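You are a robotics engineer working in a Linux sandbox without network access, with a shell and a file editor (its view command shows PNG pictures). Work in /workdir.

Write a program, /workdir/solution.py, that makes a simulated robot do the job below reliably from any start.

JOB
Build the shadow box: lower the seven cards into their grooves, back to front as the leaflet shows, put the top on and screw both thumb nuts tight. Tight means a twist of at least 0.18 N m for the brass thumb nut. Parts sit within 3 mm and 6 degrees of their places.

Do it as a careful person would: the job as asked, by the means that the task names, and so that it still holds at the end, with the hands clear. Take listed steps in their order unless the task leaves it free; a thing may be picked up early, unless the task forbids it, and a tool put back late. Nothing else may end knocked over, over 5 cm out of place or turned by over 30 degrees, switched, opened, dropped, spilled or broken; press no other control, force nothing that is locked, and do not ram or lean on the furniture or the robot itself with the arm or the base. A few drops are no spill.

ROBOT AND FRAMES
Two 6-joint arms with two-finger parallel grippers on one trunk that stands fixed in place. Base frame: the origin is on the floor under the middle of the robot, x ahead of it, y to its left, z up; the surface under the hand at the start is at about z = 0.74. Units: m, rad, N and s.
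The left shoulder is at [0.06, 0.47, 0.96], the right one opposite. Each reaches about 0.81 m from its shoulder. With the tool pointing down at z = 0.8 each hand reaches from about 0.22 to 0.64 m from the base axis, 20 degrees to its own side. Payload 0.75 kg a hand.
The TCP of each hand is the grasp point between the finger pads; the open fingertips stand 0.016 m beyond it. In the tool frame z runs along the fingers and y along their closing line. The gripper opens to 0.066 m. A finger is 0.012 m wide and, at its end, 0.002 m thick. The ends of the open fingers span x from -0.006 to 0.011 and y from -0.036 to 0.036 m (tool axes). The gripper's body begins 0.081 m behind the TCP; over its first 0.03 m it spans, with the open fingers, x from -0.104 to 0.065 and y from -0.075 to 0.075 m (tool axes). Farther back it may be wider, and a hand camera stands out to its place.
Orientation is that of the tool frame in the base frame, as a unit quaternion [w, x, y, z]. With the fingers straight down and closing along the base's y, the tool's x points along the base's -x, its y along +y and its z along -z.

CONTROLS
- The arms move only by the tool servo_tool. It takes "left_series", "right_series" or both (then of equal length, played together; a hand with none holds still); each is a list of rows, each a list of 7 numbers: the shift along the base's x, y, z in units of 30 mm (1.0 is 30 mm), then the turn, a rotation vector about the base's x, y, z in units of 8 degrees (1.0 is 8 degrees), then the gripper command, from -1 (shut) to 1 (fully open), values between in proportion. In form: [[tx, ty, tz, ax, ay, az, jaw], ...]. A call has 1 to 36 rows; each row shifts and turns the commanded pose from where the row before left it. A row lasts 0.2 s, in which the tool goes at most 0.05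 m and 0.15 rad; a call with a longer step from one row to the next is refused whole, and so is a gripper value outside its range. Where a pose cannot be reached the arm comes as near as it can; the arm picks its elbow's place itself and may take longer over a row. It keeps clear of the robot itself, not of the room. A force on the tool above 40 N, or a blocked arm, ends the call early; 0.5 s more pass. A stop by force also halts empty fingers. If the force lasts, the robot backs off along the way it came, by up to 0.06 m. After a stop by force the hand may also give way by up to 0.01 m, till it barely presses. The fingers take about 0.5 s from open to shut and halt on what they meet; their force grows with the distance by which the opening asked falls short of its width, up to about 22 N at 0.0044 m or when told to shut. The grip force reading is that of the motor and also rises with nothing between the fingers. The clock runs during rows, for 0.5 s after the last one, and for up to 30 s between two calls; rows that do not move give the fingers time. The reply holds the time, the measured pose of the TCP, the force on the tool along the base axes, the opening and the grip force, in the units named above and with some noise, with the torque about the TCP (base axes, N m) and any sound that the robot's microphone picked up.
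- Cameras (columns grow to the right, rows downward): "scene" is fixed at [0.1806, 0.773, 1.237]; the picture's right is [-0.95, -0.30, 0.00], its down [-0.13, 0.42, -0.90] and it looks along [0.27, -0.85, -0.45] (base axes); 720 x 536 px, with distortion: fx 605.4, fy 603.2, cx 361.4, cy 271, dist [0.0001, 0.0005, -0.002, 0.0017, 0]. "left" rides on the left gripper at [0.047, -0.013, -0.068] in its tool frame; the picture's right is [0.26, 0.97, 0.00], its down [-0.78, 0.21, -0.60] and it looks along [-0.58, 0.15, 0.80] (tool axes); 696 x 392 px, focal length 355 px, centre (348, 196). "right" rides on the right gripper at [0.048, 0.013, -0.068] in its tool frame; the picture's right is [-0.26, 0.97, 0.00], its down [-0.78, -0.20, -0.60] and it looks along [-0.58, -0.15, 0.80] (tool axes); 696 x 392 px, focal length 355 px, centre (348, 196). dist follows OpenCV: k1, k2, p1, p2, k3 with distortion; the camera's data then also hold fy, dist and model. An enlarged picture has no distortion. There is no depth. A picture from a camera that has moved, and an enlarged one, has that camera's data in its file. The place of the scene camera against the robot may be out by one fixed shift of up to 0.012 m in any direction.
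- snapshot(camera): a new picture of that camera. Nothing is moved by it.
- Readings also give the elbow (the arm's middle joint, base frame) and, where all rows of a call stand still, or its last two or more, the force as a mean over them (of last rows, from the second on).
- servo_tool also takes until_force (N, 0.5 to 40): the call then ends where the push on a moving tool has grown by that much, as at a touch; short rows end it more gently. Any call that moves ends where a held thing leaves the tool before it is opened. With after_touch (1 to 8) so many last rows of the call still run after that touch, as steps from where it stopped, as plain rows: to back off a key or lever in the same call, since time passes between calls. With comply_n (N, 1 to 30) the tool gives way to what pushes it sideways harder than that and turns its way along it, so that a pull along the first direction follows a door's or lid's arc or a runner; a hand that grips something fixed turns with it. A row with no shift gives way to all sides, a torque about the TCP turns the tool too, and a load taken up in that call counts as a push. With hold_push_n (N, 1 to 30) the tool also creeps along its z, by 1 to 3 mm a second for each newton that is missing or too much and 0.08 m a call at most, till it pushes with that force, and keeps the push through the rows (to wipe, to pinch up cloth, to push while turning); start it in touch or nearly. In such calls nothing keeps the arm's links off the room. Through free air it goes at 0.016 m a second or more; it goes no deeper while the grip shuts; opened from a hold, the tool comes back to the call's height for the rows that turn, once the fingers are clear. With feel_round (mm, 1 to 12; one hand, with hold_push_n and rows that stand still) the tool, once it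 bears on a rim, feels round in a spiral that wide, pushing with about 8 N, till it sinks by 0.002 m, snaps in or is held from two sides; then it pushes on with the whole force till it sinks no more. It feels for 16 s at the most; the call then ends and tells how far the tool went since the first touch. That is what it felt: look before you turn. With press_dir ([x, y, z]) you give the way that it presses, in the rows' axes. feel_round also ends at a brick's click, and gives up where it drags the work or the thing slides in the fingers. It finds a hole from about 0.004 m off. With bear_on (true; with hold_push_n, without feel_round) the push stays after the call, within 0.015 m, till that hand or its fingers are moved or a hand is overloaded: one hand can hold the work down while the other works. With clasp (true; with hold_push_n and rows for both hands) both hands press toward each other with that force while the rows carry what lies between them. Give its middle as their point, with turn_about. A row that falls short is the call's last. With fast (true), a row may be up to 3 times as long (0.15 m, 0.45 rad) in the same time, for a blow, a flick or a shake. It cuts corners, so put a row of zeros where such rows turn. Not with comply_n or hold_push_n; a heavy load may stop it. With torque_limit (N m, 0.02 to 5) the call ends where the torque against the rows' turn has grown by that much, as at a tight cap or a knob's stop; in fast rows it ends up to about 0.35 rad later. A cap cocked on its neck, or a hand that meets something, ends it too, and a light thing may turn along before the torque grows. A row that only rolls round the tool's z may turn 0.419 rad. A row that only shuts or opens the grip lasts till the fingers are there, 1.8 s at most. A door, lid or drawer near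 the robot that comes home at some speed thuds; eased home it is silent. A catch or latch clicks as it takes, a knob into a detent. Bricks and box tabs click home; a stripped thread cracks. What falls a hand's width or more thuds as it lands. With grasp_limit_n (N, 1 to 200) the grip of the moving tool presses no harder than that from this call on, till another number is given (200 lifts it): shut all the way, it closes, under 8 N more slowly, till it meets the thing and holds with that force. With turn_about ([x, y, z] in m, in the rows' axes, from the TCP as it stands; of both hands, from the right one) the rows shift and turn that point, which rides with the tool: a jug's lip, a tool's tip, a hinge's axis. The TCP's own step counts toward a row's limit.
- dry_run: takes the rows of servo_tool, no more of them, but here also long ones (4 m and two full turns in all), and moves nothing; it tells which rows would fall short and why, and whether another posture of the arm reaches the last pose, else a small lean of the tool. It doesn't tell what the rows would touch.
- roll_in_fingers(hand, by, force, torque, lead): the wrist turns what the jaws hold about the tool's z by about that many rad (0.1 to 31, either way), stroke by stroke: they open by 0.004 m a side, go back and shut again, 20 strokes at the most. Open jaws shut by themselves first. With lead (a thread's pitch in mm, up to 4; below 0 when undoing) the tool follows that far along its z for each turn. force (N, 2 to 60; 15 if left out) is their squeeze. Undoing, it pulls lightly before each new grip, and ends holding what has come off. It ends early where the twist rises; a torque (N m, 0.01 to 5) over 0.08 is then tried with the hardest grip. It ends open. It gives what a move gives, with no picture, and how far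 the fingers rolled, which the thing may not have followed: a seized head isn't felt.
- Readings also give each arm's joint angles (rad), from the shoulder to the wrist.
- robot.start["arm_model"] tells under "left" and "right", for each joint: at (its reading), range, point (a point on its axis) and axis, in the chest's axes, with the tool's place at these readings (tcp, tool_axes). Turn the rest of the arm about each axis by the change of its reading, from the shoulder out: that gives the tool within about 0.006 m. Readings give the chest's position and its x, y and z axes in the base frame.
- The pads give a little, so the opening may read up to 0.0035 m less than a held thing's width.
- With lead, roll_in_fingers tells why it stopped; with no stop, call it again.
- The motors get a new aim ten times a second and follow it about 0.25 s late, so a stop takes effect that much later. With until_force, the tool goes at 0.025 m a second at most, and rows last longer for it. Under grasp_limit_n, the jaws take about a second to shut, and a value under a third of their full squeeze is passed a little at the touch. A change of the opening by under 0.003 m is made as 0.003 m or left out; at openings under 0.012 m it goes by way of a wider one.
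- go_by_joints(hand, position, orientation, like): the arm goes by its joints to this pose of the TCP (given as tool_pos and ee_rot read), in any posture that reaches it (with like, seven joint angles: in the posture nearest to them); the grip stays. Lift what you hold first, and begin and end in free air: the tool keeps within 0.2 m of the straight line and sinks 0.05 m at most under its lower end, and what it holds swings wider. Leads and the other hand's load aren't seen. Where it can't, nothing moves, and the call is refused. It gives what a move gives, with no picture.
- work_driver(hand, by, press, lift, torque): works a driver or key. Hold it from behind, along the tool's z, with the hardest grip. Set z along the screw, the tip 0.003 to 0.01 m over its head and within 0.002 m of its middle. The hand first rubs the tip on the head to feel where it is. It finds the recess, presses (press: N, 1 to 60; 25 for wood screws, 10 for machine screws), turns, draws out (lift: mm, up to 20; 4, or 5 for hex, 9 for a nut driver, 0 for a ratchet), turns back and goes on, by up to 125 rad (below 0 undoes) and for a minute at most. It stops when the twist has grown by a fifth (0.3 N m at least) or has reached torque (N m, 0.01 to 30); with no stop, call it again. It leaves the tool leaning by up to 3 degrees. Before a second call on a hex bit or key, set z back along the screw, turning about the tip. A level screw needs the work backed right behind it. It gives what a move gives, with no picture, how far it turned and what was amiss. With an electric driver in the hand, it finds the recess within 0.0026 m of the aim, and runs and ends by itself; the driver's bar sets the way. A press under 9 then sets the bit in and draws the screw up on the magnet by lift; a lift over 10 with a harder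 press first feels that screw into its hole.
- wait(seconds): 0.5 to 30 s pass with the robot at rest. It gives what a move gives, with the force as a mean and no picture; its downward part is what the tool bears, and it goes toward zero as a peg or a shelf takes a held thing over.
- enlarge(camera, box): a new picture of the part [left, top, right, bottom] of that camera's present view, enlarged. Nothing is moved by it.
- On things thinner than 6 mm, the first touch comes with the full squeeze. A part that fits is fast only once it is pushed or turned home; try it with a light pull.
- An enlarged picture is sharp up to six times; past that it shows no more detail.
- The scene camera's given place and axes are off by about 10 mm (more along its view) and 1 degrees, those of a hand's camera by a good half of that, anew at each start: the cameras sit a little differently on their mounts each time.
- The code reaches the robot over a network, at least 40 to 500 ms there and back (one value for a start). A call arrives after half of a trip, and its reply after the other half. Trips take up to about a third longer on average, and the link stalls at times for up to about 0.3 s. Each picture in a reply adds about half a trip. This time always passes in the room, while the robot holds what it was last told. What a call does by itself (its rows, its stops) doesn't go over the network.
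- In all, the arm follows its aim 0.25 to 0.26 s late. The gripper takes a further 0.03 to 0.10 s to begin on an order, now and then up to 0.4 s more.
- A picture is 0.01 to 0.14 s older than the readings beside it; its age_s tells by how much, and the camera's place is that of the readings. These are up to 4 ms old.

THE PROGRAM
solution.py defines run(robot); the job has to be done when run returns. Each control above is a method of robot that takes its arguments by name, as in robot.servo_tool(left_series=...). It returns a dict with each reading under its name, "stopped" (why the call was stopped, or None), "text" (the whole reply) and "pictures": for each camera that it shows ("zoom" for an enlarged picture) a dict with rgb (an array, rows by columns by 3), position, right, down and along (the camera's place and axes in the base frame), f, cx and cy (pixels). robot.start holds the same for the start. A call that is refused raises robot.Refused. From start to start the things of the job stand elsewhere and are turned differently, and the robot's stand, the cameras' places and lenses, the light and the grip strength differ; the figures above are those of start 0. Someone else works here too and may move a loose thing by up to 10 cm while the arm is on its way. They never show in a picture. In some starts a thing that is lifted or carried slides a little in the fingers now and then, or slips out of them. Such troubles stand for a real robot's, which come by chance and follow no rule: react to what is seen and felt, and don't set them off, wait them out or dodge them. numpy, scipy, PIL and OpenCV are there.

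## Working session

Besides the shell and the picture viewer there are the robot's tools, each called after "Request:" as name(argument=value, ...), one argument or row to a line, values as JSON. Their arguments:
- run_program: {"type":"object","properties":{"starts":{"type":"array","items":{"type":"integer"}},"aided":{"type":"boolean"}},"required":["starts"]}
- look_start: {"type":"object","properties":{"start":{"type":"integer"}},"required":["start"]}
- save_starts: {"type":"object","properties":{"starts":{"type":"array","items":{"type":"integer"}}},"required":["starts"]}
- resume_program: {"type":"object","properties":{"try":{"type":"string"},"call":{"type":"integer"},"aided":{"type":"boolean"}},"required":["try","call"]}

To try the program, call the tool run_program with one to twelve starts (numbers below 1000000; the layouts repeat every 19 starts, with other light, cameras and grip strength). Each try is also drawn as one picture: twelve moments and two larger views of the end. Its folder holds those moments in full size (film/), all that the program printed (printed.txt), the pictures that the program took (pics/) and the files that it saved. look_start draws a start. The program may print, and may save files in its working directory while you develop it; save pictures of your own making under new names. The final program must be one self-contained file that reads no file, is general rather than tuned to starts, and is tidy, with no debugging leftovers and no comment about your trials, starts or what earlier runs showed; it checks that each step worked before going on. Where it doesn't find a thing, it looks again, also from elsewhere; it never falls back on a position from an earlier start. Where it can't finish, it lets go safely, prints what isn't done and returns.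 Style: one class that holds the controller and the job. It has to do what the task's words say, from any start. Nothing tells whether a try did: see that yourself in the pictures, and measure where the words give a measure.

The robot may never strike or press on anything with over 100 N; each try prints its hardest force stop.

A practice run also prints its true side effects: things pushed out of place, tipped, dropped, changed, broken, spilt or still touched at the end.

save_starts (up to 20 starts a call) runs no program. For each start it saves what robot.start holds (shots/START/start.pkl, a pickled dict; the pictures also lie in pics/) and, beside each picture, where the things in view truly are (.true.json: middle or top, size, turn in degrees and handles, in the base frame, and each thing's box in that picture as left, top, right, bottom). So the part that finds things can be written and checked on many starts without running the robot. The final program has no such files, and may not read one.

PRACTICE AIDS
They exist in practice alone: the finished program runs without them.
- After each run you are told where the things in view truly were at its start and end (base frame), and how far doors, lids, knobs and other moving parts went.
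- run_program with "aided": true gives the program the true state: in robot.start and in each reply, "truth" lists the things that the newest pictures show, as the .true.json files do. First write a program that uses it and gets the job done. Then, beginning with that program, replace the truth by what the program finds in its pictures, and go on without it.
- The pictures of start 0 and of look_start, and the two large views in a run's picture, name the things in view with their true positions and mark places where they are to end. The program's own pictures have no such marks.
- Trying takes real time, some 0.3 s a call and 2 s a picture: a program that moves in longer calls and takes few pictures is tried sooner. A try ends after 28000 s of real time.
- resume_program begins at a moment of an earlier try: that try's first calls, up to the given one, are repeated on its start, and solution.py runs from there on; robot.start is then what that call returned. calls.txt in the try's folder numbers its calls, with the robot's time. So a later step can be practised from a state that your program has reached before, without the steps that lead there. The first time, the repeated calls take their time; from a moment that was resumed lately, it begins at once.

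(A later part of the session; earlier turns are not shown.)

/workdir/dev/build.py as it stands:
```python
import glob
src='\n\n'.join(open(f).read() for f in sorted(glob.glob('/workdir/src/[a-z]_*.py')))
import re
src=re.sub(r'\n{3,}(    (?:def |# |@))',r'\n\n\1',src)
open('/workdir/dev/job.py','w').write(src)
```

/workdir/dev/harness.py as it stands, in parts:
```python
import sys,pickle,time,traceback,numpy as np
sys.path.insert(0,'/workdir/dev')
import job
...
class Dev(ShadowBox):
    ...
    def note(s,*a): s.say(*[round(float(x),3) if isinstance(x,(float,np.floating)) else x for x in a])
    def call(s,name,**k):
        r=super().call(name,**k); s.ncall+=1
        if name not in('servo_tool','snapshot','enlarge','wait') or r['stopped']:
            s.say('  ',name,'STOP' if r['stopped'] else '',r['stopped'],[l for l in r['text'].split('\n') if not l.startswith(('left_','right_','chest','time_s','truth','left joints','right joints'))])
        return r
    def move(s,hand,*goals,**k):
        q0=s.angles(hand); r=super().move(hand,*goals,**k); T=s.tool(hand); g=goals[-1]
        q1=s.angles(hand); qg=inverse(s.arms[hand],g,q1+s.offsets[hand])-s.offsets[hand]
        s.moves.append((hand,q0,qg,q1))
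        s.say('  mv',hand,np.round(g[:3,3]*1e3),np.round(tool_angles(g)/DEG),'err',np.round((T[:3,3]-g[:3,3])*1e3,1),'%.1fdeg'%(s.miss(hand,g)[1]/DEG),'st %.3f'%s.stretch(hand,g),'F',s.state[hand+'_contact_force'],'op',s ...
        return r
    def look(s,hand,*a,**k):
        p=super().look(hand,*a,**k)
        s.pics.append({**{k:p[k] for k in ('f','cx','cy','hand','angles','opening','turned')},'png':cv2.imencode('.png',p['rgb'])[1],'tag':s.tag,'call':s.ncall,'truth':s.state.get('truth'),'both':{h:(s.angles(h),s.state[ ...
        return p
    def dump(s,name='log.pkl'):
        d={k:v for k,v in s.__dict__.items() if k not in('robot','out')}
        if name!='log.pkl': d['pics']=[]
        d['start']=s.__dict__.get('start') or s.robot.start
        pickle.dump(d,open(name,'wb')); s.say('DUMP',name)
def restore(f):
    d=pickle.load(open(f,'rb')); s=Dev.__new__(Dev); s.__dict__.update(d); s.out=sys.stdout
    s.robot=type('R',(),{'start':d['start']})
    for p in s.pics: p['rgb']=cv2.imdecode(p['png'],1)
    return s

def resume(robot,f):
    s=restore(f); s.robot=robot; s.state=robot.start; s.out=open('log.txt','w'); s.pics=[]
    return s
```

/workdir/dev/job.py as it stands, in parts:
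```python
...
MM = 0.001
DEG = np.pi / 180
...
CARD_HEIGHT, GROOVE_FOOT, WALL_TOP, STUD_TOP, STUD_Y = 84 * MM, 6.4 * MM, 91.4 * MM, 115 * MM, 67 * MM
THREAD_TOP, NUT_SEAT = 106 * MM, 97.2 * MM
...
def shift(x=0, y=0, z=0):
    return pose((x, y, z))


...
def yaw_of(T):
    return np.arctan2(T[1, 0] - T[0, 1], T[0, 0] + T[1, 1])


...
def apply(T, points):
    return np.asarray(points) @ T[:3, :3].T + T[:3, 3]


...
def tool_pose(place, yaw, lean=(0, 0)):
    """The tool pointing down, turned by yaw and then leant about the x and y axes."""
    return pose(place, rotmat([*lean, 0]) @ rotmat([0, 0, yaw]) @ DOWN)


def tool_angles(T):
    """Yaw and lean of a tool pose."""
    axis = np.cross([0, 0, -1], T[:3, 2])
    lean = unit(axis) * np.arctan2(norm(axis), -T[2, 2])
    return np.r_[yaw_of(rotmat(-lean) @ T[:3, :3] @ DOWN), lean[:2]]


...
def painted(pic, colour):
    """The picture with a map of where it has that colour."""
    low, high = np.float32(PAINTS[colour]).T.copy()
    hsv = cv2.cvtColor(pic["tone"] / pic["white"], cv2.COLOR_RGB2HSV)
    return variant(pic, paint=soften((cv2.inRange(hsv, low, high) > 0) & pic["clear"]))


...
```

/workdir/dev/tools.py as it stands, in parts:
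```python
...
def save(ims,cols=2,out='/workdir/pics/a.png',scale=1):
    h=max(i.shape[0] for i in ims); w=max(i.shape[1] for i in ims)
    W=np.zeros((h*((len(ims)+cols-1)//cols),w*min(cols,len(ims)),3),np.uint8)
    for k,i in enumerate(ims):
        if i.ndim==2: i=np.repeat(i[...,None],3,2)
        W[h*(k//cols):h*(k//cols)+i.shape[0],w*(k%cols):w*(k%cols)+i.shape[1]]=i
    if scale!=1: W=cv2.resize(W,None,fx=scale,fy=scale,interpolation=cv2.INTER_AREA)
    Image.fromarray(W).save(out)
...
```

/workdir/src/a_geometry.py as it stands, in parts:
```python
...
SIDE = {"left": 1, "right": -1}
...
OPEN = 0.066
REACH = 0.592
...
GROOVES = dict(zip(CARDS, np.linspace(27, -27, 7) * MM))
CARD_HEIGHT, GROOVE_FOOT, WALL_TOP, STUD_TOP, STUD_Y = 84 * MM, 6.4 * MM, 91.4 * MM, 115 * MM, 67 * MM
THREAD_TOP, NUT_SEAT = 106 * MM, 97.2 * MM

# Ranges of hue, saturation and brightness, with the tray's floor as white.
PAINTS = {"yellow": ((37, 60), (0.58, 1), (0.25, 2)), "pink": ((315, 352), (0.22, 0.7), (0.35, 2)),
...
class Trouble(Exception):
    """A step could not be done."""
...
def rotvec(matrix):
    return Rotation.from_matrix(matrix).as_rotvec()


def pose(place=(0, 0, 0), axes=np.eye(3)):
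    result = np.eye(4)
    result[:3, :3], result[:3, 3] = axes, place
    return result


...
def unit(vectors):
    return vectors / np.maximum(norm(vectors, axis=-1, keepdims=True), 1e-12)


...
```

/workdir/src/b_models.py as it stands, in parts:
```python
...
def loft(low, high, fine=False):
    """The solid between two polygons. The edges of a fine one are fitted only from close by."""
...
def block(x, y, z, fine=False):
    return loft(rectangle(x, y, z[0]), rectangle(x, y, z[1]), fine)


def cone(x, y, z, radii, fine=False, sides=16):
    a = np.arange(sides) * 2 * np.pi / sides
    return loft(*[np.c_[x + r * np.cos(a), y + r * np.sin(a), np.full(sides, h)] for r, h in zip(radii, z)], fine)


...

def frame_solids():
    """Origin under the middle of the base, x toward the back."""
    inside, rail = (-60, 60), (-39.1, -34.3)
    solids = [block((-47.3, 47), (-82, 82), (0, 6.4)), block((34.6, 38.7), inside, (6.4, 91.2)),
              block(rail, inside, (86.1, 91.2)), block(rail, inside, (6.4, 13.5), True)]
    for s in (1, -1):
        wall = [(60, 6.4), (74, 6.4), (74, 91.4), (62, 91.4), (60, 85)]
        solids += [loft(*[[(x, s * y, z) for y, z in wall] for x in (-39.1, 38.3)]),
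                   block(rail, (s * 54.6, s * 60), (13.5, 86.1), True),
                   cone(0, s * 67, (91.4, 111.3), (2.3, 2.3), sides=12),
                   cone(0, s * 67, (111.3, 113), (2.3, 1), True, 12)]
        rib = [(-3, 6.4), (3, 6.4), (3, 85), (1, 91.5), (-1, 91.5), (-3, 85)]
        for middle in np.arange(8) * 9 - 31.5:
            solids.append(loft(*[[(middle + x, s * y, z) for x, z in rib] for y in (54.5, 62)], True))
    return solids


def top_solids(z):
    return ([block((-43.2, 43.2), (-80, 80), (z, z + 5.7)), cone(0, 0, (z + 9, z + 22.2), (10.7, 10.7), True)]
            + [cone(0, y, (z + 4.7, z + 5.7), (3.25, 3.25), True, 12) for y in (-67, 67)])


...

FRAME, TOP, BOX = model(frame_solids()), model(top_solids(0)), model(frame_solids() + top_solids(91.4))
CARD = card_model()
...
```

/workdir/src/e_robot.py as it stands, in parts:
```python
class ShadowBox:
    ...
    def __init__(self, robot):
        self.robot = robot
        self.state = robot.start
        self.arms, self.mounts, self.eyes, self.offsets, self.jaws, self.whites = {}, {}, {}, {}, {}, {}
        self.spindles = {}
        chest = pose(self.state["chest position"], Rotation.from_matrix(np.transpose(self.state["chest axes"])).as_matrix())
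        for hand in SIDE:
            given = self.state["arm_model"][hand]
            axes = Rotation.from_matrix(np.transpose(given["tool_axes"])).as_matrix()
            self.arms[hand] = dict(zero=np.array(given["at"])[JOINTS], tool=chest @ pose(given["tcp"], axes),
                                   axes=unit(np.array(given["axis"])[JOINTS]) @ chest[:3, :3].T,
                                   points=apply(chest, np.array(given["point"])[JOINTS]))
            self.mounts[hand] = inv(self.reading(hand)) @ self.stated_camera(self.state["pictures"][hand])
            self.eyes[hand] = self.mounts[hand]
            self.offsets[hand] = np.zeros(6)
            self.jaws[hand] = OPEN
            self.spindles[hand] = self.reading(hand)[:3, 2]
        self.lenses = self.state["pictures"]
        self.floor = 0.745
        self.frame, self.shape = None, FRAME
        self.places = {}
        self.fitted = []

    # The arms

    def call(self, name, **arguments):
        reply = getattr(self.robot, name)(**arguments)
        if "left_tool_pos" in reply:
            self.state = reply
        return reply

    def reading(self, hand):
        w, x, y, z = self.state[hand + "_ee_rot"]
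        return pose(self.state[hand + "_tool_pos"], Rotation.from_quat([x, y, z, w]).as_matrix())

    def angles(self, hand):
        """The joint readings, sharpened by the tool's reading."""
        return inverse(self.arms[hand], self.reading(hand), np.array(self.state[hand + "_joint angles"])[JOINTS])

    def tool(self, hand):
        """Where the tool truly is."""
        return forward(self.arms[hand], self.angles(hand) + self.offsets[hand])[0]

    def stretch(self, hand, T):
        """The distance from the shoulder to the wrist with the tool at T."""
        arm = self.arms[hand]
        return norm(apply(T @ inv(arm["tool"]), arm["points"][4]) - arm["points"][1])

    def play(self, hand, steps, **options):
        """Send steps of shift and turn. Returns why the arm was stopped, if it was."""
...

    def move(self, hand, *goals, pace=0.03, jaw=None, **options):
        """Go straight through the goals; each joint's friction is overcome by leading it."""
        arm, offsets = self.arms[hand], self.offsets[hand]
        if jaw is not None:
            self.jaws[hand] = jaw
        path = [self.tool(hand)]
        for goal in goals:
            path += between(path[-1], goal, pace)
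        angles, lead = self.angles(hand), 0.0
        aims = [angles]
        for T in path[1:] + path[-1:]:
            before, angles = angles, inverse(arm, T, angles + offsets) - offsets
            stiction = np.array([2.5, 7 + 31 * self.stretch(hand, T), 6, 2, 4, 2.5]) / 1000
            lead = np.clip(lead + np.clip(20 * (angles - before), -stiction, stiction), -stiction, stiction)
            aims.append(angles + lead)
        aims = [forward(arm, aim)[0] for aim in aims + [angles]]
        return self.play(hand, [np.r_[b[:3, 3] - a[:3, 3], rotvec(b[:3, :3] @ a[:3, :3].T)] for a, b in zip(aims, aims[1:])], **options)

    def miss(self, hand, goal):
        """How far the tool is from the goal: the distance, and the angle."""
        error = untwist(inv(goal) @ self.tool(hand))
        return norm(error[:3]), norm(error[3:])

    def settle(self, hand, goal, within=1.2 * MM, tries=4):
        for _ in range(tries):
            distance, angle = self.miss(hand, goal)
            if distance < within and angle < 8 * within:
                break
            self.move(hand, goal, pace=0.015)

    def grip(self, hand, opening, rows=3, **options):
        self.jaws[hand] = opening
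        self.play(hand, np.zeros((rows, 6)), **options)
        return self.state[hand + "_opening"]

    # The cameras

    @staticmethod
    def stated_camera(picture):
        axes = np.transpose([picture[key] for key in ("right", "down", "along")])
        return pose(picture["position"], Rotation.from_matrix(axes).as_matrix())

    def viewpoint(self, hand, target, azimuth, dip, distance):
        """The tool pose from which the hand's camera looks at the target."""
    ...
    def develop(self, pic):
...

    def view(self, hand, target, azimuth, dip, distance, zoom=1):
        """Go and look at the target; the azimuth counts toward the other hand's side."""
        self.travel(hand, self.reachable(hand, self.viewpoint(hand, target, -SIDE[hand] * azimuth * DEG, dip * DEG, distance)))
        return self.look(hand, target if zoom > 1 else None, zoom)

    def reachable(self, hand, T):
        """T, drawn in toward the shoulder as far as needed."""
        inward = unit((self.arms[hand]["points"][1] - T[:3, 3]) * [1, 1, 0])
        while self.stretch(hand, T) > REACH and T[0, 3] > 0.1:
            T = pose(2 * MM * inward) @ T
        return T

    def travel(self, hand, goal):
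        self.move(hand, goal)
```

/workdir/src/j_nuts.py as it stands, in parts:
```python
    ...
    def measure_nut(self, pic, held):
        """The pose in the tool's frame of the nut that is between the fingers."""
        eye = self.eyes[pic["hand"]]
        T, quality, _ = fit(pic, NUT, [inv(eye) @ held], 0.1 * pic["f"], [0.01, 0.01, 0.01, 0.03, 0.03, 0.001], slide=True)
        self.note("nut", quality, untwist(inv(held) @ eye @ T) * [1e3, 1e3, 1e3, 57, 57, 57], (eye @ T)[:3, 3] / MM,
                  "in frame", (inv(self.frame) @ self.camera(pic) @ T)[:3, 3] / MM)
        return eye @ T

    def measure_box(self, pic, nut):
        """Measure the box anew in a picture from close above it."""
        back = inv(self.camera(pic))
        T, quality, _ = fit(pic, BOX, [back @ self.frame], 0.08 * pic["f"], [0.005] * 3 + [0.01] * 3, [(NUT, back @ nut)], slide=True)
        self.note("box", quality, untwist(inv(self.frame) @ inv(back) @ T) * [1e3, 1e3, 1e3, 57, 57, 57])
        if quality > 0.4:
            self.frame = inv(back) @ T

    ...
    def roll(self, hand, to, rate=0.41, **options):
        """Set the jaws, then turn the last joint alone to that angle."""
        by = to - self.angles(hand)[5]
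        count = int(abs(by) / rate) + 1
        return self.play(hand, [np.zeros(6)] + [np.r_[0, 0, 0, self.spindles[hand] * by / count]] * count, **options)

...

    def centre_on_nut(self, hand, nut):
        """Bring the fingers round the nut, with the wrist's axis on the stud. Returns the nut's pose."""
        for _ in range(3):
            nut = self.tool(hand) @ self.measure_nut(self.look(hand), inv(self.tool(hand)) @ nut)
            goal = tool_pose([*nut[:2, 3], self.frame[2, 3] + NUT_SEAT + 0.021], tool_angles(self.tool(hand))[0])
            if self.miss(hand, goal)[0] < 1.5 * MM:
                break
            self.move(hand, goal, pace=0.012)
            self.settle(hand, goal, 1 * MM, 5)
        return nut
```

```bash
cd /workdir && python3 - <<'E'
p='src/j_nuts.py'; s=open(p).read()
a=s.index("    def centre_on_nut")
s=s[:a]+'''    def centre_on_nut(self, hand, stud):
        """Bring the fingers round the nut, just over the top and with the wrist's axis on the stud. Returns the nut's height."""
        for _ in range(4):
            pic = self.look(hand)
            nut = self.tool(hand) @ self.measure_nut(pic, inv(self.tool(hand)) @ self.frame @ shift(0, stud, NUT_SEAT + 0.004))
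            self.measure_box(pic, nut)
            goal = tool_pose([*nut[:2, 3], apply(self.frame, [0, stud, NUT_SEAT])[2] + 0.019], yaw_of(self.frame) + 90 * DEG) @ shift(-0.7 * MM)
            off = apply(inv(goal), self.tool(hand)[:3, 3])
            self.note("off", off / MM)
            if (np.abs(off) < [2 * MM, 3.5 * MM, 1.7 * MM]).all():
                break
            self.move(hand, goal, pace=0.012)
            self.settle(hand, goal, 1.2 * MM, 4)
        return apply(inv(self.frame), nut[:3, 3])[2]
'''
open(p,'w').write(s)
E
python3 dev/build.py
cat > solution.py <<'E'
import sys; sys.path.insert(0,'/workdir/dev')
from harness import *
def run(robot):
    s=resume(robot,'/workdir/runs/027_start25/s5.pkl')
    try:
        s.tag='screw'; hand='right'
        def rep(t):
            T=s.tool(hand); s.note(t,apply(inv(s.frame),apply(T,[0,0,.016]))/MM,tool_angles(T)/DEG,s.angles(hand)*1e3,s.state[hand+'_opening'],s.state[hand+'_wrist_torque'],s.state[hand+'_finger_force'],'L',s.tool('left')[:3,3]/MM,s.state['left_opening'])
        def tr():
            s.note([(t['centre'],t['yaw'],t['foot_top_z']) for t in s.state['truth'] if 'nut' in t['name'] or 'frame' in t['name']])
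        s.roll(hand,-.6)
        for k in range(26):
            h=s.centre_on_nut(hand,-STUD_Y); s.note('height',h/MM); tr()
            start=s.angles(hand)[5]
            if h<.0985: s.dump('s6_%d.pkl'%k)
            s.jaws[hand]=0; stop=s.roll(hand,2.9,torque_limit=.12); rep('turned')
            if stop: break
            s.jaws[hand]=.036; s.roll(hand,start); rep('back')
        s.note(s.state['text'])
        s.call('wait',seconds=.5); rep('wait')
        s.grip(hand,.036,1); rep('open'); s.look(hand); tr()
        s.dump('s6.pkl')
    finally: s.dump()
E
```

```text
(no output)
```

Request:
resume_program(
  try="027_start25",
  call=273,
  aided=true,
)

```text
start 25: the program ran to its end; ended at 519 s after 51 calls; force stops 0; side effects: scene nut0 is still touched; picture: runs/029_start25/film.png
truly, at the start (base frame, m): black tree card middle [0.36, -0.18, 0.787], turned -90.0 degrees; green meadow card middle [0.355, 0.195, 0.787], turned -90.0 degrees; teal pine wood card middle [0.48, -0.18, 0.787], turned -90.0 degrees; blue hill card middle [0.415, 0.195, 0.787], turned -90.0 degrees; purple mountain card middle [0.42, -0.18, 0.787], turned -90.0 degrees; pink cloud card middle [0.295, 0.195, 0.787], turned -90.0 degrees; yellow sun card middle [0.475, 0.195, 0.787], turned -90.0 degrees; oak top with a knob middle [0.431, 0.401, 0.767], turned 107.0 degrees; brass thumb nut middle [0.455, -0.3, 0.751], turned 90.0 degrees; brass thumb nut middle [0.385, -0.3, 0.751], turned 90.0 degrees; grooved oak frame middle [0.399, 0.01, 0.802], turned -90.0 degrees; shadow box project tray middle [0.38, 0.01, 0.75], turned -90.0 degrees
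truly, at the end (base frame, m): black tree card middle [0.363, 0.012, 0.797], turned -89.0 degrees; green meadow card middle [0.373, 0.013, 0.797], turned -90.0 degrees; teal pine wood card middle [0.382, 0.012, 0.797], turned -89.0 degrees; oak top with a knob middle [0.391, 0.014, 0.851], turned 90.0 degrees; brass thumb nut middle [0.39, 0.08, 0.857], turned 143.0 degrees; brass thumb nut middle [0.391, -0.054, 0.852], turned 69.0 degrees; grooved oak frame middle [0.39, 0.013, 0.802], turned -90.0 degrees; shadow box project tray middle [0.38, 0.01, 0.75], turned -90.0 degrees; shadow box leaflet middle [0.708, 0.051, 0.873], turned -95.0 degrees
```

```bash
cd /workdir; cut -c1-220 runs/029_start25/log.txt | grep -v '^truth' | grep -v ' nut \| box \| back '
```

```text
275 433.4 off [-0.79  0.42 -1.42]
275 433.4 height 101.998
275 433.4 [([0.391, 0.08, 0.857], 141.0, [0.851, 0.864]), ([0.391, -0.054, 0.857], 98.0, [0.851, 0.864]), ([0.391, 0.013, 0.802], -90.0, [0.745, 0.86])]
276 436.9 turned [ -0.12 -67.83 101.61] [-109.61   -0.06   -0.01] [ 888.42  715.69 1131.79   27.81 1297.38 2874.  ] 0.025 [0.04, -0.16, 0.02] 30.0 L [390.3   92.73 867.33] 0.025
278 439.9 off [ 0.17 -0.86 -1.45]
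278 439.9 height 101.1
278 439.9 [([0.392, 0.081, 0.857], 141.0, [0.851, 0.864]), ([0.39, -0.053, 0.857], -102.0, [0.85, 0.863]), ([0.39, 0.014, 0.802], -91.0, [0.745, 0.86])]
279 443.4 turned [  1.62 -67.47 102.64] [-110.28   -0.05   -0.02] [ 888.25  717.44 1124.07   27.78 1303.2  2885.64] 0.024 [0.05, -0.16, 0.0] 30.6 L [390.18  92.85 867.52] 0.025
281 446.0 off [-0.42 -1.58 -2.7 ]
282 447.4   mv right [387. -52. 866.] [89.  0.  0.] err [ 0.1  0.1 -2.4] 0.8deg st 0.541 F [2.5, 3.7, -1.1] op 0.0363
283 448.7   mv right [387. -52. 866.] [89.  0.  0.] err [-1.4  0.6  0.7] 0.3deg st 0.541 F [-2.3, -1.9, -2.2] op 0.0363
284 449.9   mv right [387. -52. 866.] [89.  0.  0.] err [ 0.7 -0.3  0.7] 0.3deg st 0.541 F [6.2, 7.5, 0.9] op 0.0363
285 449.9 off [ 0.34 -0.7  -0.89]
285 449.9 height 100.56
285 449.9 [([0.392, 0.081, 0.857], 141.0, [0.851, 0.864]), ([0.39, -0.053, 0.856], 59.0, [0.85, 0.863]), ([0.39, 0.014, 0.802], -91.0, [0.745, 0.86])]
286 453.0 turned [ -0.25 -66.91 100.59] [-110.43    0.24    0.17] [ 889.16  716.05 1133.67   33.77 1293.08 2887.43] 0.023 [0.31, -0.19, 0.0] 30.5 L [389.68  92.49 867.3 ] 0.025
288 455.8 off [-0.2  -1.62  1.6 ]
288 455.8 height 99.954
288 455.8 [([0.391, 0.081, 0.857], 141.0, [0.851, 0.864]), ([0.388, -0.053, 0.856], -136.0, [0.849, 0.862]), ([0.389, 0.014, 0.802], -91.0, [0.745, 0.86])]
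289 459.3 turned [  1.14 -67.67 101.47] [-109.71   -0.09    0.24] [ 888.82  715.69 1130.83   31.06 1301.52 2875.26] 0.025 [0.16, -0.26, 0.05] 30.0 L [389.87  92.54 867.53] 0.025
291 462.1 off [ 0.23 -1.33 -0.23]
291 462.1 height 99.904
291 462.1 [([0.392, 0.081, 0.857], 142.0, [0.851, 0.864]), ([0.389, -0.053, 0.856], 26.0, [0.849, 0.862]), ([0.39, 0.014, 0.803], -91.0, [0.745, 0.86])]
292 466.0 turned [  0.8  -67.38 100.92] [-109.61    0.07    0.21] [ 889.47  716.26 1132.56   32.41 1296.71 2873.76] 0.023 [0.2, -0.33, 0.01] 29.9 L [389.86  92.51 867.6 ] 0.025
294 468.9 off [-0.01 -2.14 -0.19]
294 468.9 height 99.658
294 468.9 [([0.391, 0.081, 0.857], 142.0, [0.851, 0.864]), ([0.388, -0.053, 0.855], -174.0, [0.849, 0.862]), ([0.389, 0.014, 0.803], -91.0, [0.745, 0.86])]
295 472.0 turned [  0.37 -67.07 101.6 ] [-109.54   -0.02    0.14] [ 891.85  714.9  1133.3    30.46 1297.89 2875.61] 0.023 [0.05, -0.08, 0.0] 30.1 L [389.56  92.11 867.7 ] 0.025
297 474.8 off [-0.62 -3.3  -0.82]
297 474.8 height 99.157
297 474.8 [([0.391, 0.08, 0.857], 142.0, [0.851, 0.864]), ([0.387, -0.054, 0.855], 0.0, [0.848, 0.861]), ([0.388, 0.013, 0.803], -92.0, [0.745, 0.86])]
298 478.2 turned [  3.42 -68.65 101.43] [-109.7    -0.22    0.02] [ 888.65  714.31 1133.62   26.48 1299.42 2876.29] 0.025 [-0.04, -0.24, 0.08] 29.9 L [389.97  92.6  867.6 ] 0.025
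300 481.1 off [ 0.59 -1.71  0.19]
300 481.1 height 98.665
300 481.1 [([0.391, 0.081, 0.857], 143.0, [0.851, 0.864]), ([0.389, -0.053, 0.854], 167.0, [0.848, 0.861]), ([0.39, 0.014, 0.803], -91.0, [0.745, 0.86])]
301 484.9 turned [ -0.05 -68.24 100.69] [-109.6     0.04    0.05] [ 889.47  713.17 1139.23   29.83 1291.83 2874.34] 0.025 [0.1, -0.33, 0.02] 30.0 L [389.66  92.19 867.71] 0.025
303 487.7 off [ 0.47 -2.68 -0.02]
303 487.7 height 98.119
303 487.7 [([0.391, 0.08, 0.857], 143.0, [0.851, 0.864]), ([0.388, -0.054, 0.854], -26.0, [0.847, 0.86]), ([0.389, 0.013, 0.803], -91.0, [0.745, 0.86])]
303 487.7 DUMP s6_8.pkl
304 491.2 turned [  1.12 -67.75 101.81] [-109.29   -0.12    0.08] [ 890.65  713.06 1134.91   28.46 1298.82 2870.53] 0.023 [0.15, -0.37, 0.03] 30.3 L [389.56  92.2  867.7 ] 0.025
306 494.0 off [-0.34 -2.6  -1.81]
307 496.1   mv right [385. -53. 866.] [88.  0.  0.] err [-0.6 -1.3 -2.8] 1.0deg st 0.539 F [5.1, 8.3, 0.4] op 0.036
308 497.4   mv right [385. -53. 866.] [88.  0.  0.] err [0.7 0.9 3.2] 0.1deg st 0.539 F [5.6, 7.7, 0.5] op 0.036
309 498.6   mv right [385. -53. 866.] [88.  0.  0.] err [-1.7 -1.3 -3.1] 0.3deg st 0.539 F [-3.7, -4.1, -3.5] op 0.036
310 499.8   mv right [385. -53. 866.] [88.  0.  0.] err [-0.1 -0.4  1.3] 0.3deg st 0.539 F [-6.3, -7.6, -3.1] op 0.036
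311 501.0   mv right [385. -53. 866.] [88.  0.  0.] err [0.4 1.3 1.5] 0.2deg st 0.539 F [6.7, 8.9, 0.3] op 0.036
312 501.0 off [-1.52 -0.44 -1.89]
313 502.5   mv right [385. -53. 865.] [88.  0.  0.] err [0.6 0.5 0.8] 0.2deg st 0.539 F [-0.1, -0.9, -1.5] op 0.036
314 502.5 off [-0.63 -0.36 -0.67]
314 502.5 height 98.017
314 502.5 [([0.391, 0.08, 0.857], 143.0, [0.851, 0.864]), ([0.388, -0.054, 0.853], 140.0, [0.847, 0.86]), ([0.389, 0.013, 0.803], -91.0, [0.745, 0.86])]
314 502.5 DUMP s6_9.pkl
315 505.6 turned [  0.92 -68.03 101.17] [-110.01   -0.14   -0.08] [ 891.24  712.35 1140.32   25.89 1292.64 2884.42] 0.025 [-0.21, 0.08, 0.03] 30.7 L [389.56  92.49 867.52] 0.025
317 508.4 off [-0.33 -0.7  -0.55]
317 508.4 height 97.44
317 508.4 [([0.391, 0.08, 0.857], 143.0, [0.851, 0.864]), ([0.388, -0.054, 0.853], -58.0, [0.846, 0.859]), ([0.389, 0.013, 0.803], -91.0, [0.745, 0.86])]
317 508.4 DUMP s6_10.pkl
318 511.9 turned [  0.93 -67.89 100.74] [-109.44   -0.09   -0.17] [ 891.16  712.   1140.94   25.25 1290.59 2874.51] 0.024 [0.1, -0.21, 0.04] 30.0 L [389.87  92.82 867.49] 0.025
320 514.8 off [-0.03 -1.15 -0.55]
320 514.8 height 96.941
320 514.8 [([0.391, 0.081, 0.857], 143.0, [0.851, 0.864]), ([0.389, -0.053, 0.852], 103.0, [0.846, 0.859]), ([0.389, 0.014, 0.802], -91.0, [0.745, 0.86])]
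320 514.8 DUMP s6_11.pkl
321 516.8    servo_tool STOP stopped in row 4 (right hand): the torque grew by the amount asked; the commanded pose is now the measured one ['stopped in row 4 (right hand): the torque grew by the amount asked; the comman
321 516.8 turned [  2.79 -68.5  100.45] [48.44  0.13 -0.33] [ 887.58  712.67 1140.74   25.25 1287.12  115.4 ] 0.023 [-0.03, -0.13, -0.27] 30.0 L [389.26  92.11 867.71] 0.025
321 516.8 time_s: 516.8
left_tool_pos: [0.4009, 0.0979, 0.8707]
left_ee_rot: [0.33, 0.655, -0.594, 0.331]
left_contact_force: [1.7, -1.2, -0.4]
left_wrist_torque: [0.14, -0.01, 0.02]
left_opening: 0.0248
left_finger_force: 29.6
left_joint angles: [0.557, 0.463, 0.0, 1.929, 1.515, 0.749, 1.014]
left_elbow: [0.2189, 0.371, 1.2019]
right_tool_pos: [0.3906, -0.0562, 0.8648]
right_ee_rot: [-0.005, -0.373, 0.928, 0.011]
right_contact_force: [-2.6, -4.0, -0.3]
right_wrist_torque: [-0.03, -0.13, -0.27]
right_opening: 0.0231
right_finger_force: 30.0
right_joint angles: [0.887, 0.712, 0.0, 1.141, 0.026, 1.286, 0.115]
right_elbow: [0.212, -0.283, 1.1479]
right joints allow a turn about the tool's z of: [2.967, -3.142]
chest position: [-0.0, -0.0, 0.9601]
chest axes: [[1.0, 0.0, -0.0001], [0.0, 1.0, 0.0], [0.0001, 0.0, 1.0]]
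stopped in row 4 (right hand): the torque grew by the amount asked; the commanded pose is now the measured one
322 517.9 wait [  2.77 -68.38 100.44] [49.06  0.23 -0.27] [ 887.03  712.34 1141.38   27.09 1286.01  103.55] 0.023 [0.06, -0.24, -0.19] 30.4 L [388.75  92.14 867.5 ] 0.025
323 518.9 open [  1.58 -67.43 100.66] [49.47  0.17 -0.42] [ 891.    711.63 1141.95   24.28 1285.33  101.23] 0.036 [0.06, 0.0, -0.01] 0.0 L [388.75  92.24 867.5 ] 0.024
324 518.9 [([0.39, 0.08, 0.857], 143.0, [0.851, 0.864]), ([0.391, -0.054, 0.852], 69.0, [0.846, 0.859]), ([0.39, 0.013, 0.802], -90.0, [0.745, 0.86])]
324 518.9 DUMP s6.pkl
324 518.9 DUMP log.pkl
```

```bash
cd /workdir && cat > solution.py <<'E'
import sys; sys.path.insert(0,'/workdir/dev')
from harness import *
def run(robot):
    s=resume(robot,'/workdir/runs/029_start25/s6.pkl')
    try:
        s.tag='screw'; hand='right'
        s.note('floor',s.floor)
        def rep(t):
            T=s.tool(hand); s.note(t,apply(inv(s.frame),apply(T,[0,0,.016]))/MM,tool_angles(T)/DEG,s.angles(hand)*1e3,s.state[hand+'_opening'],s.state[hand+'_wrist_torque'],s.state[hand+'_finger_force'],[l for l in s.state['text'].split('\n') if not l.startswith(('left','right','chest','time','truth'))])
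        def tr():
            s.look(hand); s.note([(t['centre'],t['yaw']) for t in s.state['truth'] if 'nut' in t['name'] or 'frame' in t['name']])
        s.spindles[hand]=s.reading(hand)[:3,2]
        s.roll(hand,2.5); rep('free'); s.roll(hand,-.6); rep('free')
        s.centre_on_nut(hand,-STUD_Y); tr()
        s.grip(hand,0,2); rep('shut'); tr()
        for k in range(30):
            s.play(hand,[np.r_[0,0,0,s.spindles[hand]*.025]]*2+[np.zeros(6)]*3); rep('step %d'%k)
            if k%2: tr()
        s.grip(hand,.036,1); rep('open'); tr()
    finally: s.dump()
E
```

```text
(no output)
```

Request:
resume_program(
  try="029_start25",
  call=324,
  aided=true,
)

```text
start 25: the program ran to its end; ended at 583 s after 58 calls; force stops 0; side effects: scene nut0 is still touched; picture: runs/030_start25/film.png
truly, at the start (base frame, m): black tree card middle [0.36, -0.18, 0.787], turned -90.0 degrees; green meadow card middle [0.355, 0.195, 0.787], turned -90.0 degrees; teal pine wood card middle [0.48, -0.18, 0.787], turned -90.0 degrees; blue hill card middle [0.415, 0.195, 0.787], turned -90.0 degrees; purple mountain card middle [0.42, -0.18, 0.787], turned -90.0 degrees; pink cloud card middle [0.295, 0.195, 0.787], turned -90.0 degrees; yellow sun card middle [0.475, 0.195, 0.787], turned -90.0 degrees; oak top with a knob middle [0.431, 0.401, 0.767], turned 107.0 degrees; brass thumb nut middle [0.455, -0.3, 0.751], turned 90.0 degrees; brass thumb nut middle [0.385, -0.3, 0.751], turned 90.0 degrees; grooved oak frame middle [0.399, 0.01, 0.802], turned -90.0 degrees; shadow box project tray middle [0.38, 0.01, 0.75], turned -90.0 degrees
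truly, at the end (base frame, m): black tree card middle [0.373, 0.012, 0.797], turned -84.0 degrees; green meadow card middle [0.382, 0.013, 0.797], turned -84.0 degrees; teal pine wood card middle [0.39, 0.014, 0.797], turned -84.0 degrees; blue hill card middle [0.4, 0.015, 0.797], turned -84.0 degrees; oak top with a knob middle [0.4, 0.016, 0.851], turned 97.0 degrees; brass thumb nut middle [0.392, 0.081, 0.857], turned 150.0 degrees; brass thumb nut middle [0.407, -0.052, 0.852], turned 56.0 degrees; grooved oak frame middle [0.399, 0.015, 0.802], turned -84.0 degrees; shadow box project tray middle [0.38, 0.01, 0.75], turned -90.0 degrees; shadow box leaflet middle [0.708, 0.051, 0.873], turned -95.0 degrees
```

```bash
cd /workdir; cut -c1-220 runs/030_start25/log.txt | grep -v '^truth' | grep -v ' nut \| box \| back '; cat runs/030_start25/printed.txt
```

```text
324 519.0 floor 0.748
325 521.1 free [  0.71 -67.28 107.26] [-87.05  -1.7   -0.17] [ 899.11  727.54 1090.33    8.   1348.32 2495.59] 0.036 [0.17, -0.18, 0.01] 0.0 []
326 523.5 free [  0.72 -68.82  97.07] [88.81 -0.03  0.66] [ 885.51  721.11 1136.97   37.04 1295.04 -594.45] 0.036 [0.18, -0.19, 0.0] 0.1 []
327 523.5 off [0.93 1.01 3.09]
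328 525.1   mv right [387. -53. 866.] [90.  0.  0.] err [0.9 2.4 1.4] 1.0deg st 0.540 F [-0.6, 0.8, -0.8] op 0.036
329 526.3   mv right [387. -53. 866.] [90.  0.  0.] err [ 0.2 -0.4 -1.5] 0.3deg st 0.540 F [6.5, 8.0, 0.5] op 0.036
330 527.5   mv right [387. -53. 866.] [90.  0.  0.] err [-1.1 -0.6 -1.2] 0.3deg st 0.540 F [7.6, 9.7, 1.0] op 0.036
331 528.7   mv right [387. -53. 866.] [90.  0.  0.] err [-0.4 -0.2 -0.9] 0.2deg st 0.540 F [8.0, 10.5, -0.4] op 0.036
332 528.7 off [-0.02  0.15  1.03]
333 528.7 [([0.39, 0.08, 0.857], 143.0), ([0.39, -0.054, 0.852], 69.0), ([0.39, 0.013, 0.802], -90.0)]
334 530.4 shut [ -0.04 -67.46  99.26] [89.38 -0.05  0.01] [ 888.51  717.21 1136.27   27.56 1292.9  -598.74] 0.023 [0.13, -0.28, 0.0] 30.0 []
335 530.4 [([0.39, 0.08, 0.857], 143.0), ([0.389, -0.054, 0.853], 69.0), ([0.389, 0.013, 0.803], -90.0)]
336 532.2 step 0 [ -1.09 -66.8   99.19] [87.83 -0.19 -0.16] [ 892.42  716.96 1137.01   23.55 1292.59 -566.83] 0.023 [0.12, -0.19, 0.24] 30.0 []
337 533.8 step 1 [ -1.19 -66.89  99.19] [85.24 -0.16 -0.17] [ 892.41  716.02 1138.75   23.68 1291.29 -521.57] 0.023 [0.05, -0.14, 0.37] 30.0 []
338 533.8 [([0.391, 0.081, 0.857], 143.0), ([0.388, -0.053, 0.853], 66.0), ([0.389, 0.014, 0.803], -91.0)]
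339 535.6 step 2 [ -1.23 -66.99  99.18] [82.46 -0.12 -0.03] [ 891.36  716.5  1137.91   26.27 1292.68 -474.92] 0.023 [0.06, -0.16, 0.36] 29.4 []
340 537.2 step 3 [ -1.3  -67.1   99.19] [79.85 -0.18 -0.11] [ 892.08  715.86 1139.06   24.4  1292.04 -428.08] 0.023 [0.04, -0.16, 0.38] 30.5 []
341 537.2 [([0.391, 0.081, 0.857], 143.0), ([0.388, -0.053, 0.853], 62.0), ([0.389, 0.014, 0.803], -91.0)]
342 539.0 step 4 [ -1.52 -67.31  99.11] [76.83 -0.26 -0.36] [ 893.89  713.45 1143.76   20.03 1288.18 -372.29] 0.023 [-0.27, 0.28, 0.42] 29.9 []
343 540.6 step 5 [ -1.72 -67.65  99.21] [74.03 -0.39 -0.35] [ 894.31  713.51 1143.3    18.73 1290.59 -322.65] 0.024 [0.1, -0.11, 0.37] 30.3 []
344 540.6 [([0.391, 0.081, 0.857], 143.0), ([0.388, -0.053, 0.852], 59.0), ([0.389, 0.014, 0.802], -91.0)]
345 542.4 step 6 [ -1.39 -68.02  99.3 ] [71.24 -0.3  -0.45] [ 893.58  711.11 1147.34   18.26 1286.62 -274.47] 0.024 [-0.24, 0.31, 0.39] 30.3 []
346 544.0 step 7 [ -1.68 -68.57  99.5 ] [67.99 -0.44 -0.43] [ 893.86  710.24 1148.23   17.1  1288.65 -217.25] 0.024 [0.17, -0.2, 0.29] 30.1 []
347 544.0 [([0.391, 0.081, 0.857], 143.0), ([0.388, -0.053, 0.853], 58.0), ([0.389, 0.014, 0.803], -91.0)]
348 545.8 step 8 [ -1.26 -68.48  99.41] [65.32 -0.51 -0.5 ] [ 894.05  711.87 1145.57   15.3  1290.   -169.88] 0.024 [-0.25, 0.31, 0.32] 30.4 []
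349 547.4 step 9 [ -1.38 -68.54  99.2 ] [62.04 -0.39 -0.45] [ 893.32  710.66 1148.51   17.43 1287.11 -113.92] 0.024 [-0.22, 0.26, 0.33] 30.1 []
350 547.4 [([0.392, 0.082, 0.857], 143.0), ([0.389, -0.052, 0.852], 57.0), ([0.39, 0.015, 0.802], -91.0)]
351 549.2 step 10 [ -1.25 -68.86  99.21] [58.81 -0.46 -0.52] [ 893.47  710.27 1149.21   15.69 1287.14  -56.92] 0.024 [-0.27, 0.22, 0.18] 29.2 []
352 550.8 step 11 [ -0.29 -69.85  99.41] [55.33 -0.49 -0.68] [ 891.91  708.15 1152.38   13.07 1284.71    3.07] 0.022 [-0.06, 0.19, 0.0] 30.3 []
353 550.8 [([0.393, 0.082, 0.857], 143.0), ([0.392, -0.052, 0.852], 58.0), ([0.392, 0.015, 0.802], -90.0)]
354 552.6 step 12 [  2.31 -71.69  99.31] [52.55 -0.74 -0.94] [ 888.43  709.42 1150.36    6.65 1286.12   49.74] 0.02 [0.17, -0.04, 0.08] 29.9 []
355 554.2 step 13 [  2.66 -72.09  99.42] [49.94 -0.79 -1.09] [ 888.5   708.1  1152.41    3.95 1284.42   96.27] 0.019 [-0.02, 0.13, 0.12] 30.6 []
356 554.2 [([0.393, 0.083, 0.857], 143.0), ([0.398, -0.051, 0.852], 60.0), ([0.395, 0.016, 0.803], -88.0)]
357 556.0 step 14 [  2.38 -72.52  99.43] [47.58 -0.89 -1.14] [ 889.1   706.89 1154.65    2.23 1284.3   138.57] 0.019 [-0.37, 0.14, 0.19] 30.6 []
358 557.6 step 15 [  1.59 -71.65  99.55] [45.   -0.99 -1.18] [ 891.96  708.28 1151.75    0.57 1286.78  186.84] 0.019 [-0.06, 0.29, 0.43] 29.8 []
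359 557.6 [([0.394, 0.084, 0.857], 144.0), ([0.398, -0.05, 0.852], 57.0), ([0.395, 0.017, 0.802], -88.0)]
360 559.4 step 16 [ -0.19 -70.64  99.47] [42.47 -0.94 -1.29] [ 896.17  705.77 1156.69   -0.39 1282.63  235.59] 0.019 [0.26, 0.06, 0.44] 30.2 []
361 561.0 step 17 [ -1.68 -69.98  99.49] [39.71 -1.04 -1.32] [ 899.83  705.16 1157.82   -1.99 1283.25  287.78] 0.019 [0.13, 0.08, 0.46] 30.0 []
362 561.0 [([0.396, 0.085, 0.857], 144.0), ([0.396, -0.049, 0.852], 53.0), ([0.395, 0.018, 0.803], -90.0)]
363 562.8 step 18 [ -2.01 -69.9   99.58] [37.39 -1.07 -1.21] [ 899.92  705.91 1156.1    -0.68 1285.88  327.93] 0.019 [0.21, -0.02, 0.52] 29.9 []
364 564.5 step 19 [ -2.21 -69.6   99.68] [34.2  -1.07 -1.2 ] [ 900.51  706.24 1155.13   -0.47 1286.52  384.22] 0.019 [0.2, -0.03, 0.43] 30.0 []
365 564.5 [([0.396, 0.085, 0.857], 144.0), ([0.396, -0.049, 0.853], 50.0), ([0.395, 0.018, 0.803], -90.0)]
366 566.4 step 20 [ -1.25 -70.44  99.99] [29.61 -1.26 -1.36] [ 899.79  706.41 1153.79   -4.72 1288.66  464.77] 0.009 [-0.3, 0.19, -0.04] 30.0 []
367 568.0 step 21 [ -1.35 -70.34 100.  ] [27.02 -1.26 -1.35] [ 899.99  706.56 1153.53   -4.53 1288.87  510.04] 0.008 [-0.08, 0.16, 0.04] 29.9 []
368 568.0 [([0.395, 0.085, 0.857], 146.0), ([0.402, -0.049, 0.852], 53.0), ([0.398, 0.018, 0.802], -87.0)]
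369 569.8    servo_tool STOP stopped in row 4 (right hand): the held thing left the tool; the commanded pose is now the measured one ['stopped in row 4 (right hand): the held thing left the tool; the commanded pose is no
369 569.8 step 22 [ -2.01 -68.97 100.29] [24.24 -0.92 -1.27] [ 900.65  705.71 1154.01    0.34 1285.33  557.99] 0.0 [0.0, -0.06, 0.03] 22.3 ['stopped in row 4 (right hand): the held thing left the tool; the commanded pose
370 571.4 step 23 [ -1.31 -69.8  100.21] [21.34 -1.1  -1.53] [ 900.93  704.73 1156.18   -5.45 1283.97  610.58] 0.0 [-0.11, 0.13, -0.02] 22.3 []
371 571.4 [([0.392, 0.081, 0.857], 150.0), ([0.407, -0.052, 0.852], 56.0), ([0.399, 0.015, 0.802], -84.0)]
372 573.2 step 24 [ -1.98 -69.12 100.1 ] [18.79 -1.14 -1.3 ] [ 901.56  707.79 1150.91   -2.42 1289.13  654.76] 0.0 [-0.05, -0.06, 0.02] 22.8 []
373 574.8 step 25 [ -1.45 -69.51 100.2 ] [15.79 -1.12 -1.4 ] [ 900.83  706.66 1152.64   -3.74 1287.19  706.76] 0.0 [0.16, -0.07, 0.01] 22.7 []
374 574.8 [([0.392, 0.081, 0.857], 150.0), ([0.407, -0.052, 0.852], 56.0), ([0.399, 0.015, 0.802], -84.0)]
375 576.6 step 26 [ -1.76 -69.21 100.31] [13.03 -1.12 -1.39] [ 901.58  706.81 1152.02   -3.6  1287.74  755.66] 0.0 [-0.11, 0.06, 0.01] 22.5 []
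376 578.2 step 27 [ -0.88 -70.02 100.52] [10.27 -1.22 -1.62] [ 901.04  705.29 1154.12   -7.97 1286.09  804.52] 0.0 [0.07, 0.03, 0.0] 22.7 []
377 578.2 [([0.392, 0.081, 0.857], 150.0), ([0.407, -0.052, 0.852], 56.0), ([0.399, 0.015, 0.802], -84.0)]
378 580.0 step 28 [ -0.85 -69.92 100.63] [ 7.17 -1.22 -1.72] [ 901.7   704.67 1154.91   -9.44 1284.85  859.63] 0.0 [0.19, -0.09, 0.02] 22.8 []
379 581.6 step 29 [ -1.86 -69.04 101.51] [ 4.64 -1.13 -1.37] [ 901.82  706.03 1149.28   -3.16 1291.45  901.95] 0.0 [-0.27, 0.16, 0.06] 22.6 []
380 581.6 [([0.392, 0.081, 0.857], 150.0), ([0.407, -0.052, 0.852], 56.0), ([0.399, 0.015, 0.802], -84.0)]
381 582.8 open [ -1.52 -69.56 101.32] [ 4.19 -1.24 -1.49] [ 901.84  705.74 1150.52   -6.06 1290.86  910.78] 0.036 [-0.1, 0.21, 0.02] 0.1 []
382 582.8 [([0.392, 0.081, 0.857], 150.0), ([0.407, -0.052, 0.852], 56.0), ([0.399, 0.015, 0.802], -84.0)]
382 582.8 DUMP log.pkl
```

```bash
cd /workdir && cp -r src src_old1 && python3 - <<'E'
p='src/a_geometry.py'; s=open(p).read()
a=s.index("CARD_HEIGHT, GROOVE_FOOT"); b=s.index("# Ranges of hue")
s=s[:a]+'''CARD_HEIGHT, CARD_END, STUD_Y = 84 * MM, 59 * MM, 67 * MM

# Heights over the frame's foot.
GROOVE_FOOT, WALL_TOP, NUT_SEAT, THREAD_TOP, STUD_TOP = np.array([10, 95, 100.6, 105.7, 116]) * MM

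# The twist that a nut is given, as the wrist reads it: the 0.18 N m asked for, the joint's friction and a reserve.
TIGHT = 0.28

'''+s[b:]
open(p,'w').write(s)
p='src/b_models.py'; s=open(p).read()
a=s.index("def frame_solids"); b=s.index("def top_solids")
s=s[:a]+'''def frame_solids():
    """Origin on the tray under the middle of the base, x toward the back."""
    inside, rail = (-60, 60), (-39.1, -34.3)
    solids = [block((-47.3, 47), (-82, 82), (3.6, 10)), block((34.6, 38.7), inside, (10, 94.8)),
              block(rail, inside, (89.7, 94.8)), block(rail, inside, (10, 17.1), True)]
    for s in (1, -1):
        wall = [(60, 10), (74, 10), (74, 95), (62, 95), (60, 88.6)]
        solids += [loft(*[[(x, s * y, z) for y, z in wall] for x in (-39.1, 38.3)]),
                   block(rail, (s * 54.6, s * 60), (17.1, 89.7), True),
                   cone(0, s * 67, (95, 114.9), (2.3, 2.3), sides=12),
                   cone(0, s * 67, (114.9, 116.6), (2.3, 1), True, 12)]
        rib = [(-3, 10), (3, 10), (3, 88.6), (1, 95), (-1, 95), (-3, 88.6)]
        for middle in np.arange(8) * 9 - 31.5:
            solids.append(loft(*[[(middle + x, s * y, z) for x, z in rib] for y in (54.5, 62)], True))
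    return solids


'''+s[b:]
s=s.replace("top_solids(91.4)","top_solids(95)")
open(p,'w').write(s)

p='src/e_robot.py'; s=open(p).read()
a=s.index("        self.arms, self.mounts"); b=s.index("        chest = pose")
s=s[:a]+'''        self.arms, self.mounts = {}, {}
'''+s[b:]
a=s.index("            self.eyes[hand] = self.mounts[hand]"); b=s.index("    # The arms")
s=s[:a]+'''        self.lenses, self.eyes, self.whites = self.state["pictures"], dict(self.mounts), {}
        self.offsets = {hand: np.zeros(6) for hand in SIDE}
        self.slack = {hand: np.zeros(6) for hand in SIDE}
        self.jaws = {hand: OPEN for hand in SIDE}
        self.spindles = {hand: self.reading(hand)[:3, 2] for hand in SIDE}
        self.floor = 0.745
        self.frame, self.home, self.shape = None, None, FRAME
        self.places, self.fitted, self.taken = {}, [], {}

'''+s[b:]
s=s.replace('''    def move(self, hand, *goals, pace=0.03, jaw=None, **options):
        """Go straight through the goals; each joint's friction is overcome by leading it."""''','''    def move(self, hand, *goals, pace=0.03, jaw=None, pressing=False):
        """Go straight through the goals; each joint's friction is overcome by leading it.

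        What a pressing move falls short by is taken back at the start of the next one.
        """''')
s=s.replace("        aims = [angles]\n","        aims = [angles + self.slack[hand]]\n")
a=s.index("        return self.play(hand, [np.r_[b"); b=s.index("    def miss(")
s=s[:a]+'''        stopped = self.play(hand, [np.r_[b[:3, 3] - a[:3, 3], rotvec(b[:3, :3] @ a[:3, :3].T)] for a, b in zip(aims, aims[1:])])
        self.slack[hand] = (angles - self.angles(hand)) * (pressing and not stopped)
        return stopped

'''+s[b:]
a=s.index("    def grip("); b=s.index("    # The cameras")
s=s[:a]+'''    def reachable(self, hand, T):
        """T, drawn in toward the shoulder as far as needed."""
        inward = unit((self.arms[hand]["points"][1] - T[:3, 3]) * [1, 1, 0])
        while self.stretch(hand, T) > REACH and T[0, 3] > 0.1:
            T = pose(2 * MM * inward) @ T
        return T

    def rise(self, hand, by, pace=0.02):
        self.move(hand, self.reachable(hand, shift(z=by) @ self.tool(hand)), pace=pace)

    def travel(self, hand, goal, clear=0.17):
        """Go to the goal by way of a height at which the hand clears everything on the tray."""
        ends = [shift(z=self.floor + clear - T[2, 3]) @ T for T in (self.tool(hand), goal) if T[2, 3] < self.floor + clear]
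        way = ends[:1] if self.tool(hand)[2, 3] < self.floor + clear else []
        way += ends[-1:] if goal[2, 3] < self.floor + clear else []
        self.move(hand, *[self.reachable(hand, T) for T in way + [goal]])

    def grip(self, hand, opening, **options):
        self.jaws[hand] = opening
        self.play(hand, np.zeros((1, 6)), **options)
        return self.state[hand + "_opening"]

    def grasp(self, hand, grip, opening, width=None):
        """Come down to the grip's pose with that opening, and shut the jaws on a thing of that width."""
        self.move(hand, shift(z=0.02) @ grip, jaw=opening)
        self.settle(hand, shift(z=0.02) @ grip, 2.5 * MM)
        self.move(hand, grip, pace=0.012)
        self.settle(hand, grip, 1.5 * MM)
        self.taken[hand] = self.tool(hand)
        self.note("grip", self.grip(hand, 0), self.state[hand + "_finger_force"])
        if width and abs(self.state[hand + "_opening"] + 1.5 * MM - width) > 4 * MM:
            raise Trouble("the fingers missed it")

    def release(self, hand, opening):
        self.grip(hand, opening)
        self.taken.pop(hand, None)
        self.rise(hand, 0.05)
        self.jaws[hand] = OPEN

'''+s[b:]
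a=s.index("    def view(")
s=s[:a]+'''    def view(self, hand, target, azimuth, dip, distance, zoom=1):
        """Go and look at the target; the azimuth counts toward the other hand's side."""
        self.travel(hand, self.viewpoint(hand, target, -SIDE[hand] * azimuth * DEG, dip * DEG, distance))
        return self.look(hand, target if zoom > 1 else None, zoom)
'''
open(p,'w').write(s)
E
python3 - <<'E'
p='/workdir/src/e_robot.py'; s=open(p).read()
a=s.index("        ends = [shift(z=self.floor"); b=s.index("    def grip(")
s=s[:a]+'''        way = [shift(z=self.floor + clear - T[2, 3]) @ T for T in (self.tool(hand), goal) if T[2, 3] < self.floor + clear]
        self.move(hand, *[self.reachable(hand, T) for T in way + [goal]])

'''+s[b:]
open(p,'w').write(s)
E
python3 dev/build.py; python3 - <<'E'
import sys; sys.path.insert(0,'/workdir/dev')
from tools import *
ims=[]
for r in ('014_start22','014_start27','014_start28','014_start35'):
    s=restore(f'/workdir/runs/{r}/log.pkl'); print(r,len(s.pics),s.frame[:3,3])
    for p in s.pics[:4]:
        p=s.develop(p); m=painted(p,'tray')['paint']>.5
        im=p['rgb'].copy(); im[m]=im[m]*[.6,1,.6]; ims.append(im)
save(ims,cols=4,scale=.55)
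E
```

```text
Traceback (most recent call last):
  File "<stdin>", line 5, in <module>
AttributeError: 'Dev' object has no attribute 'frame'
```

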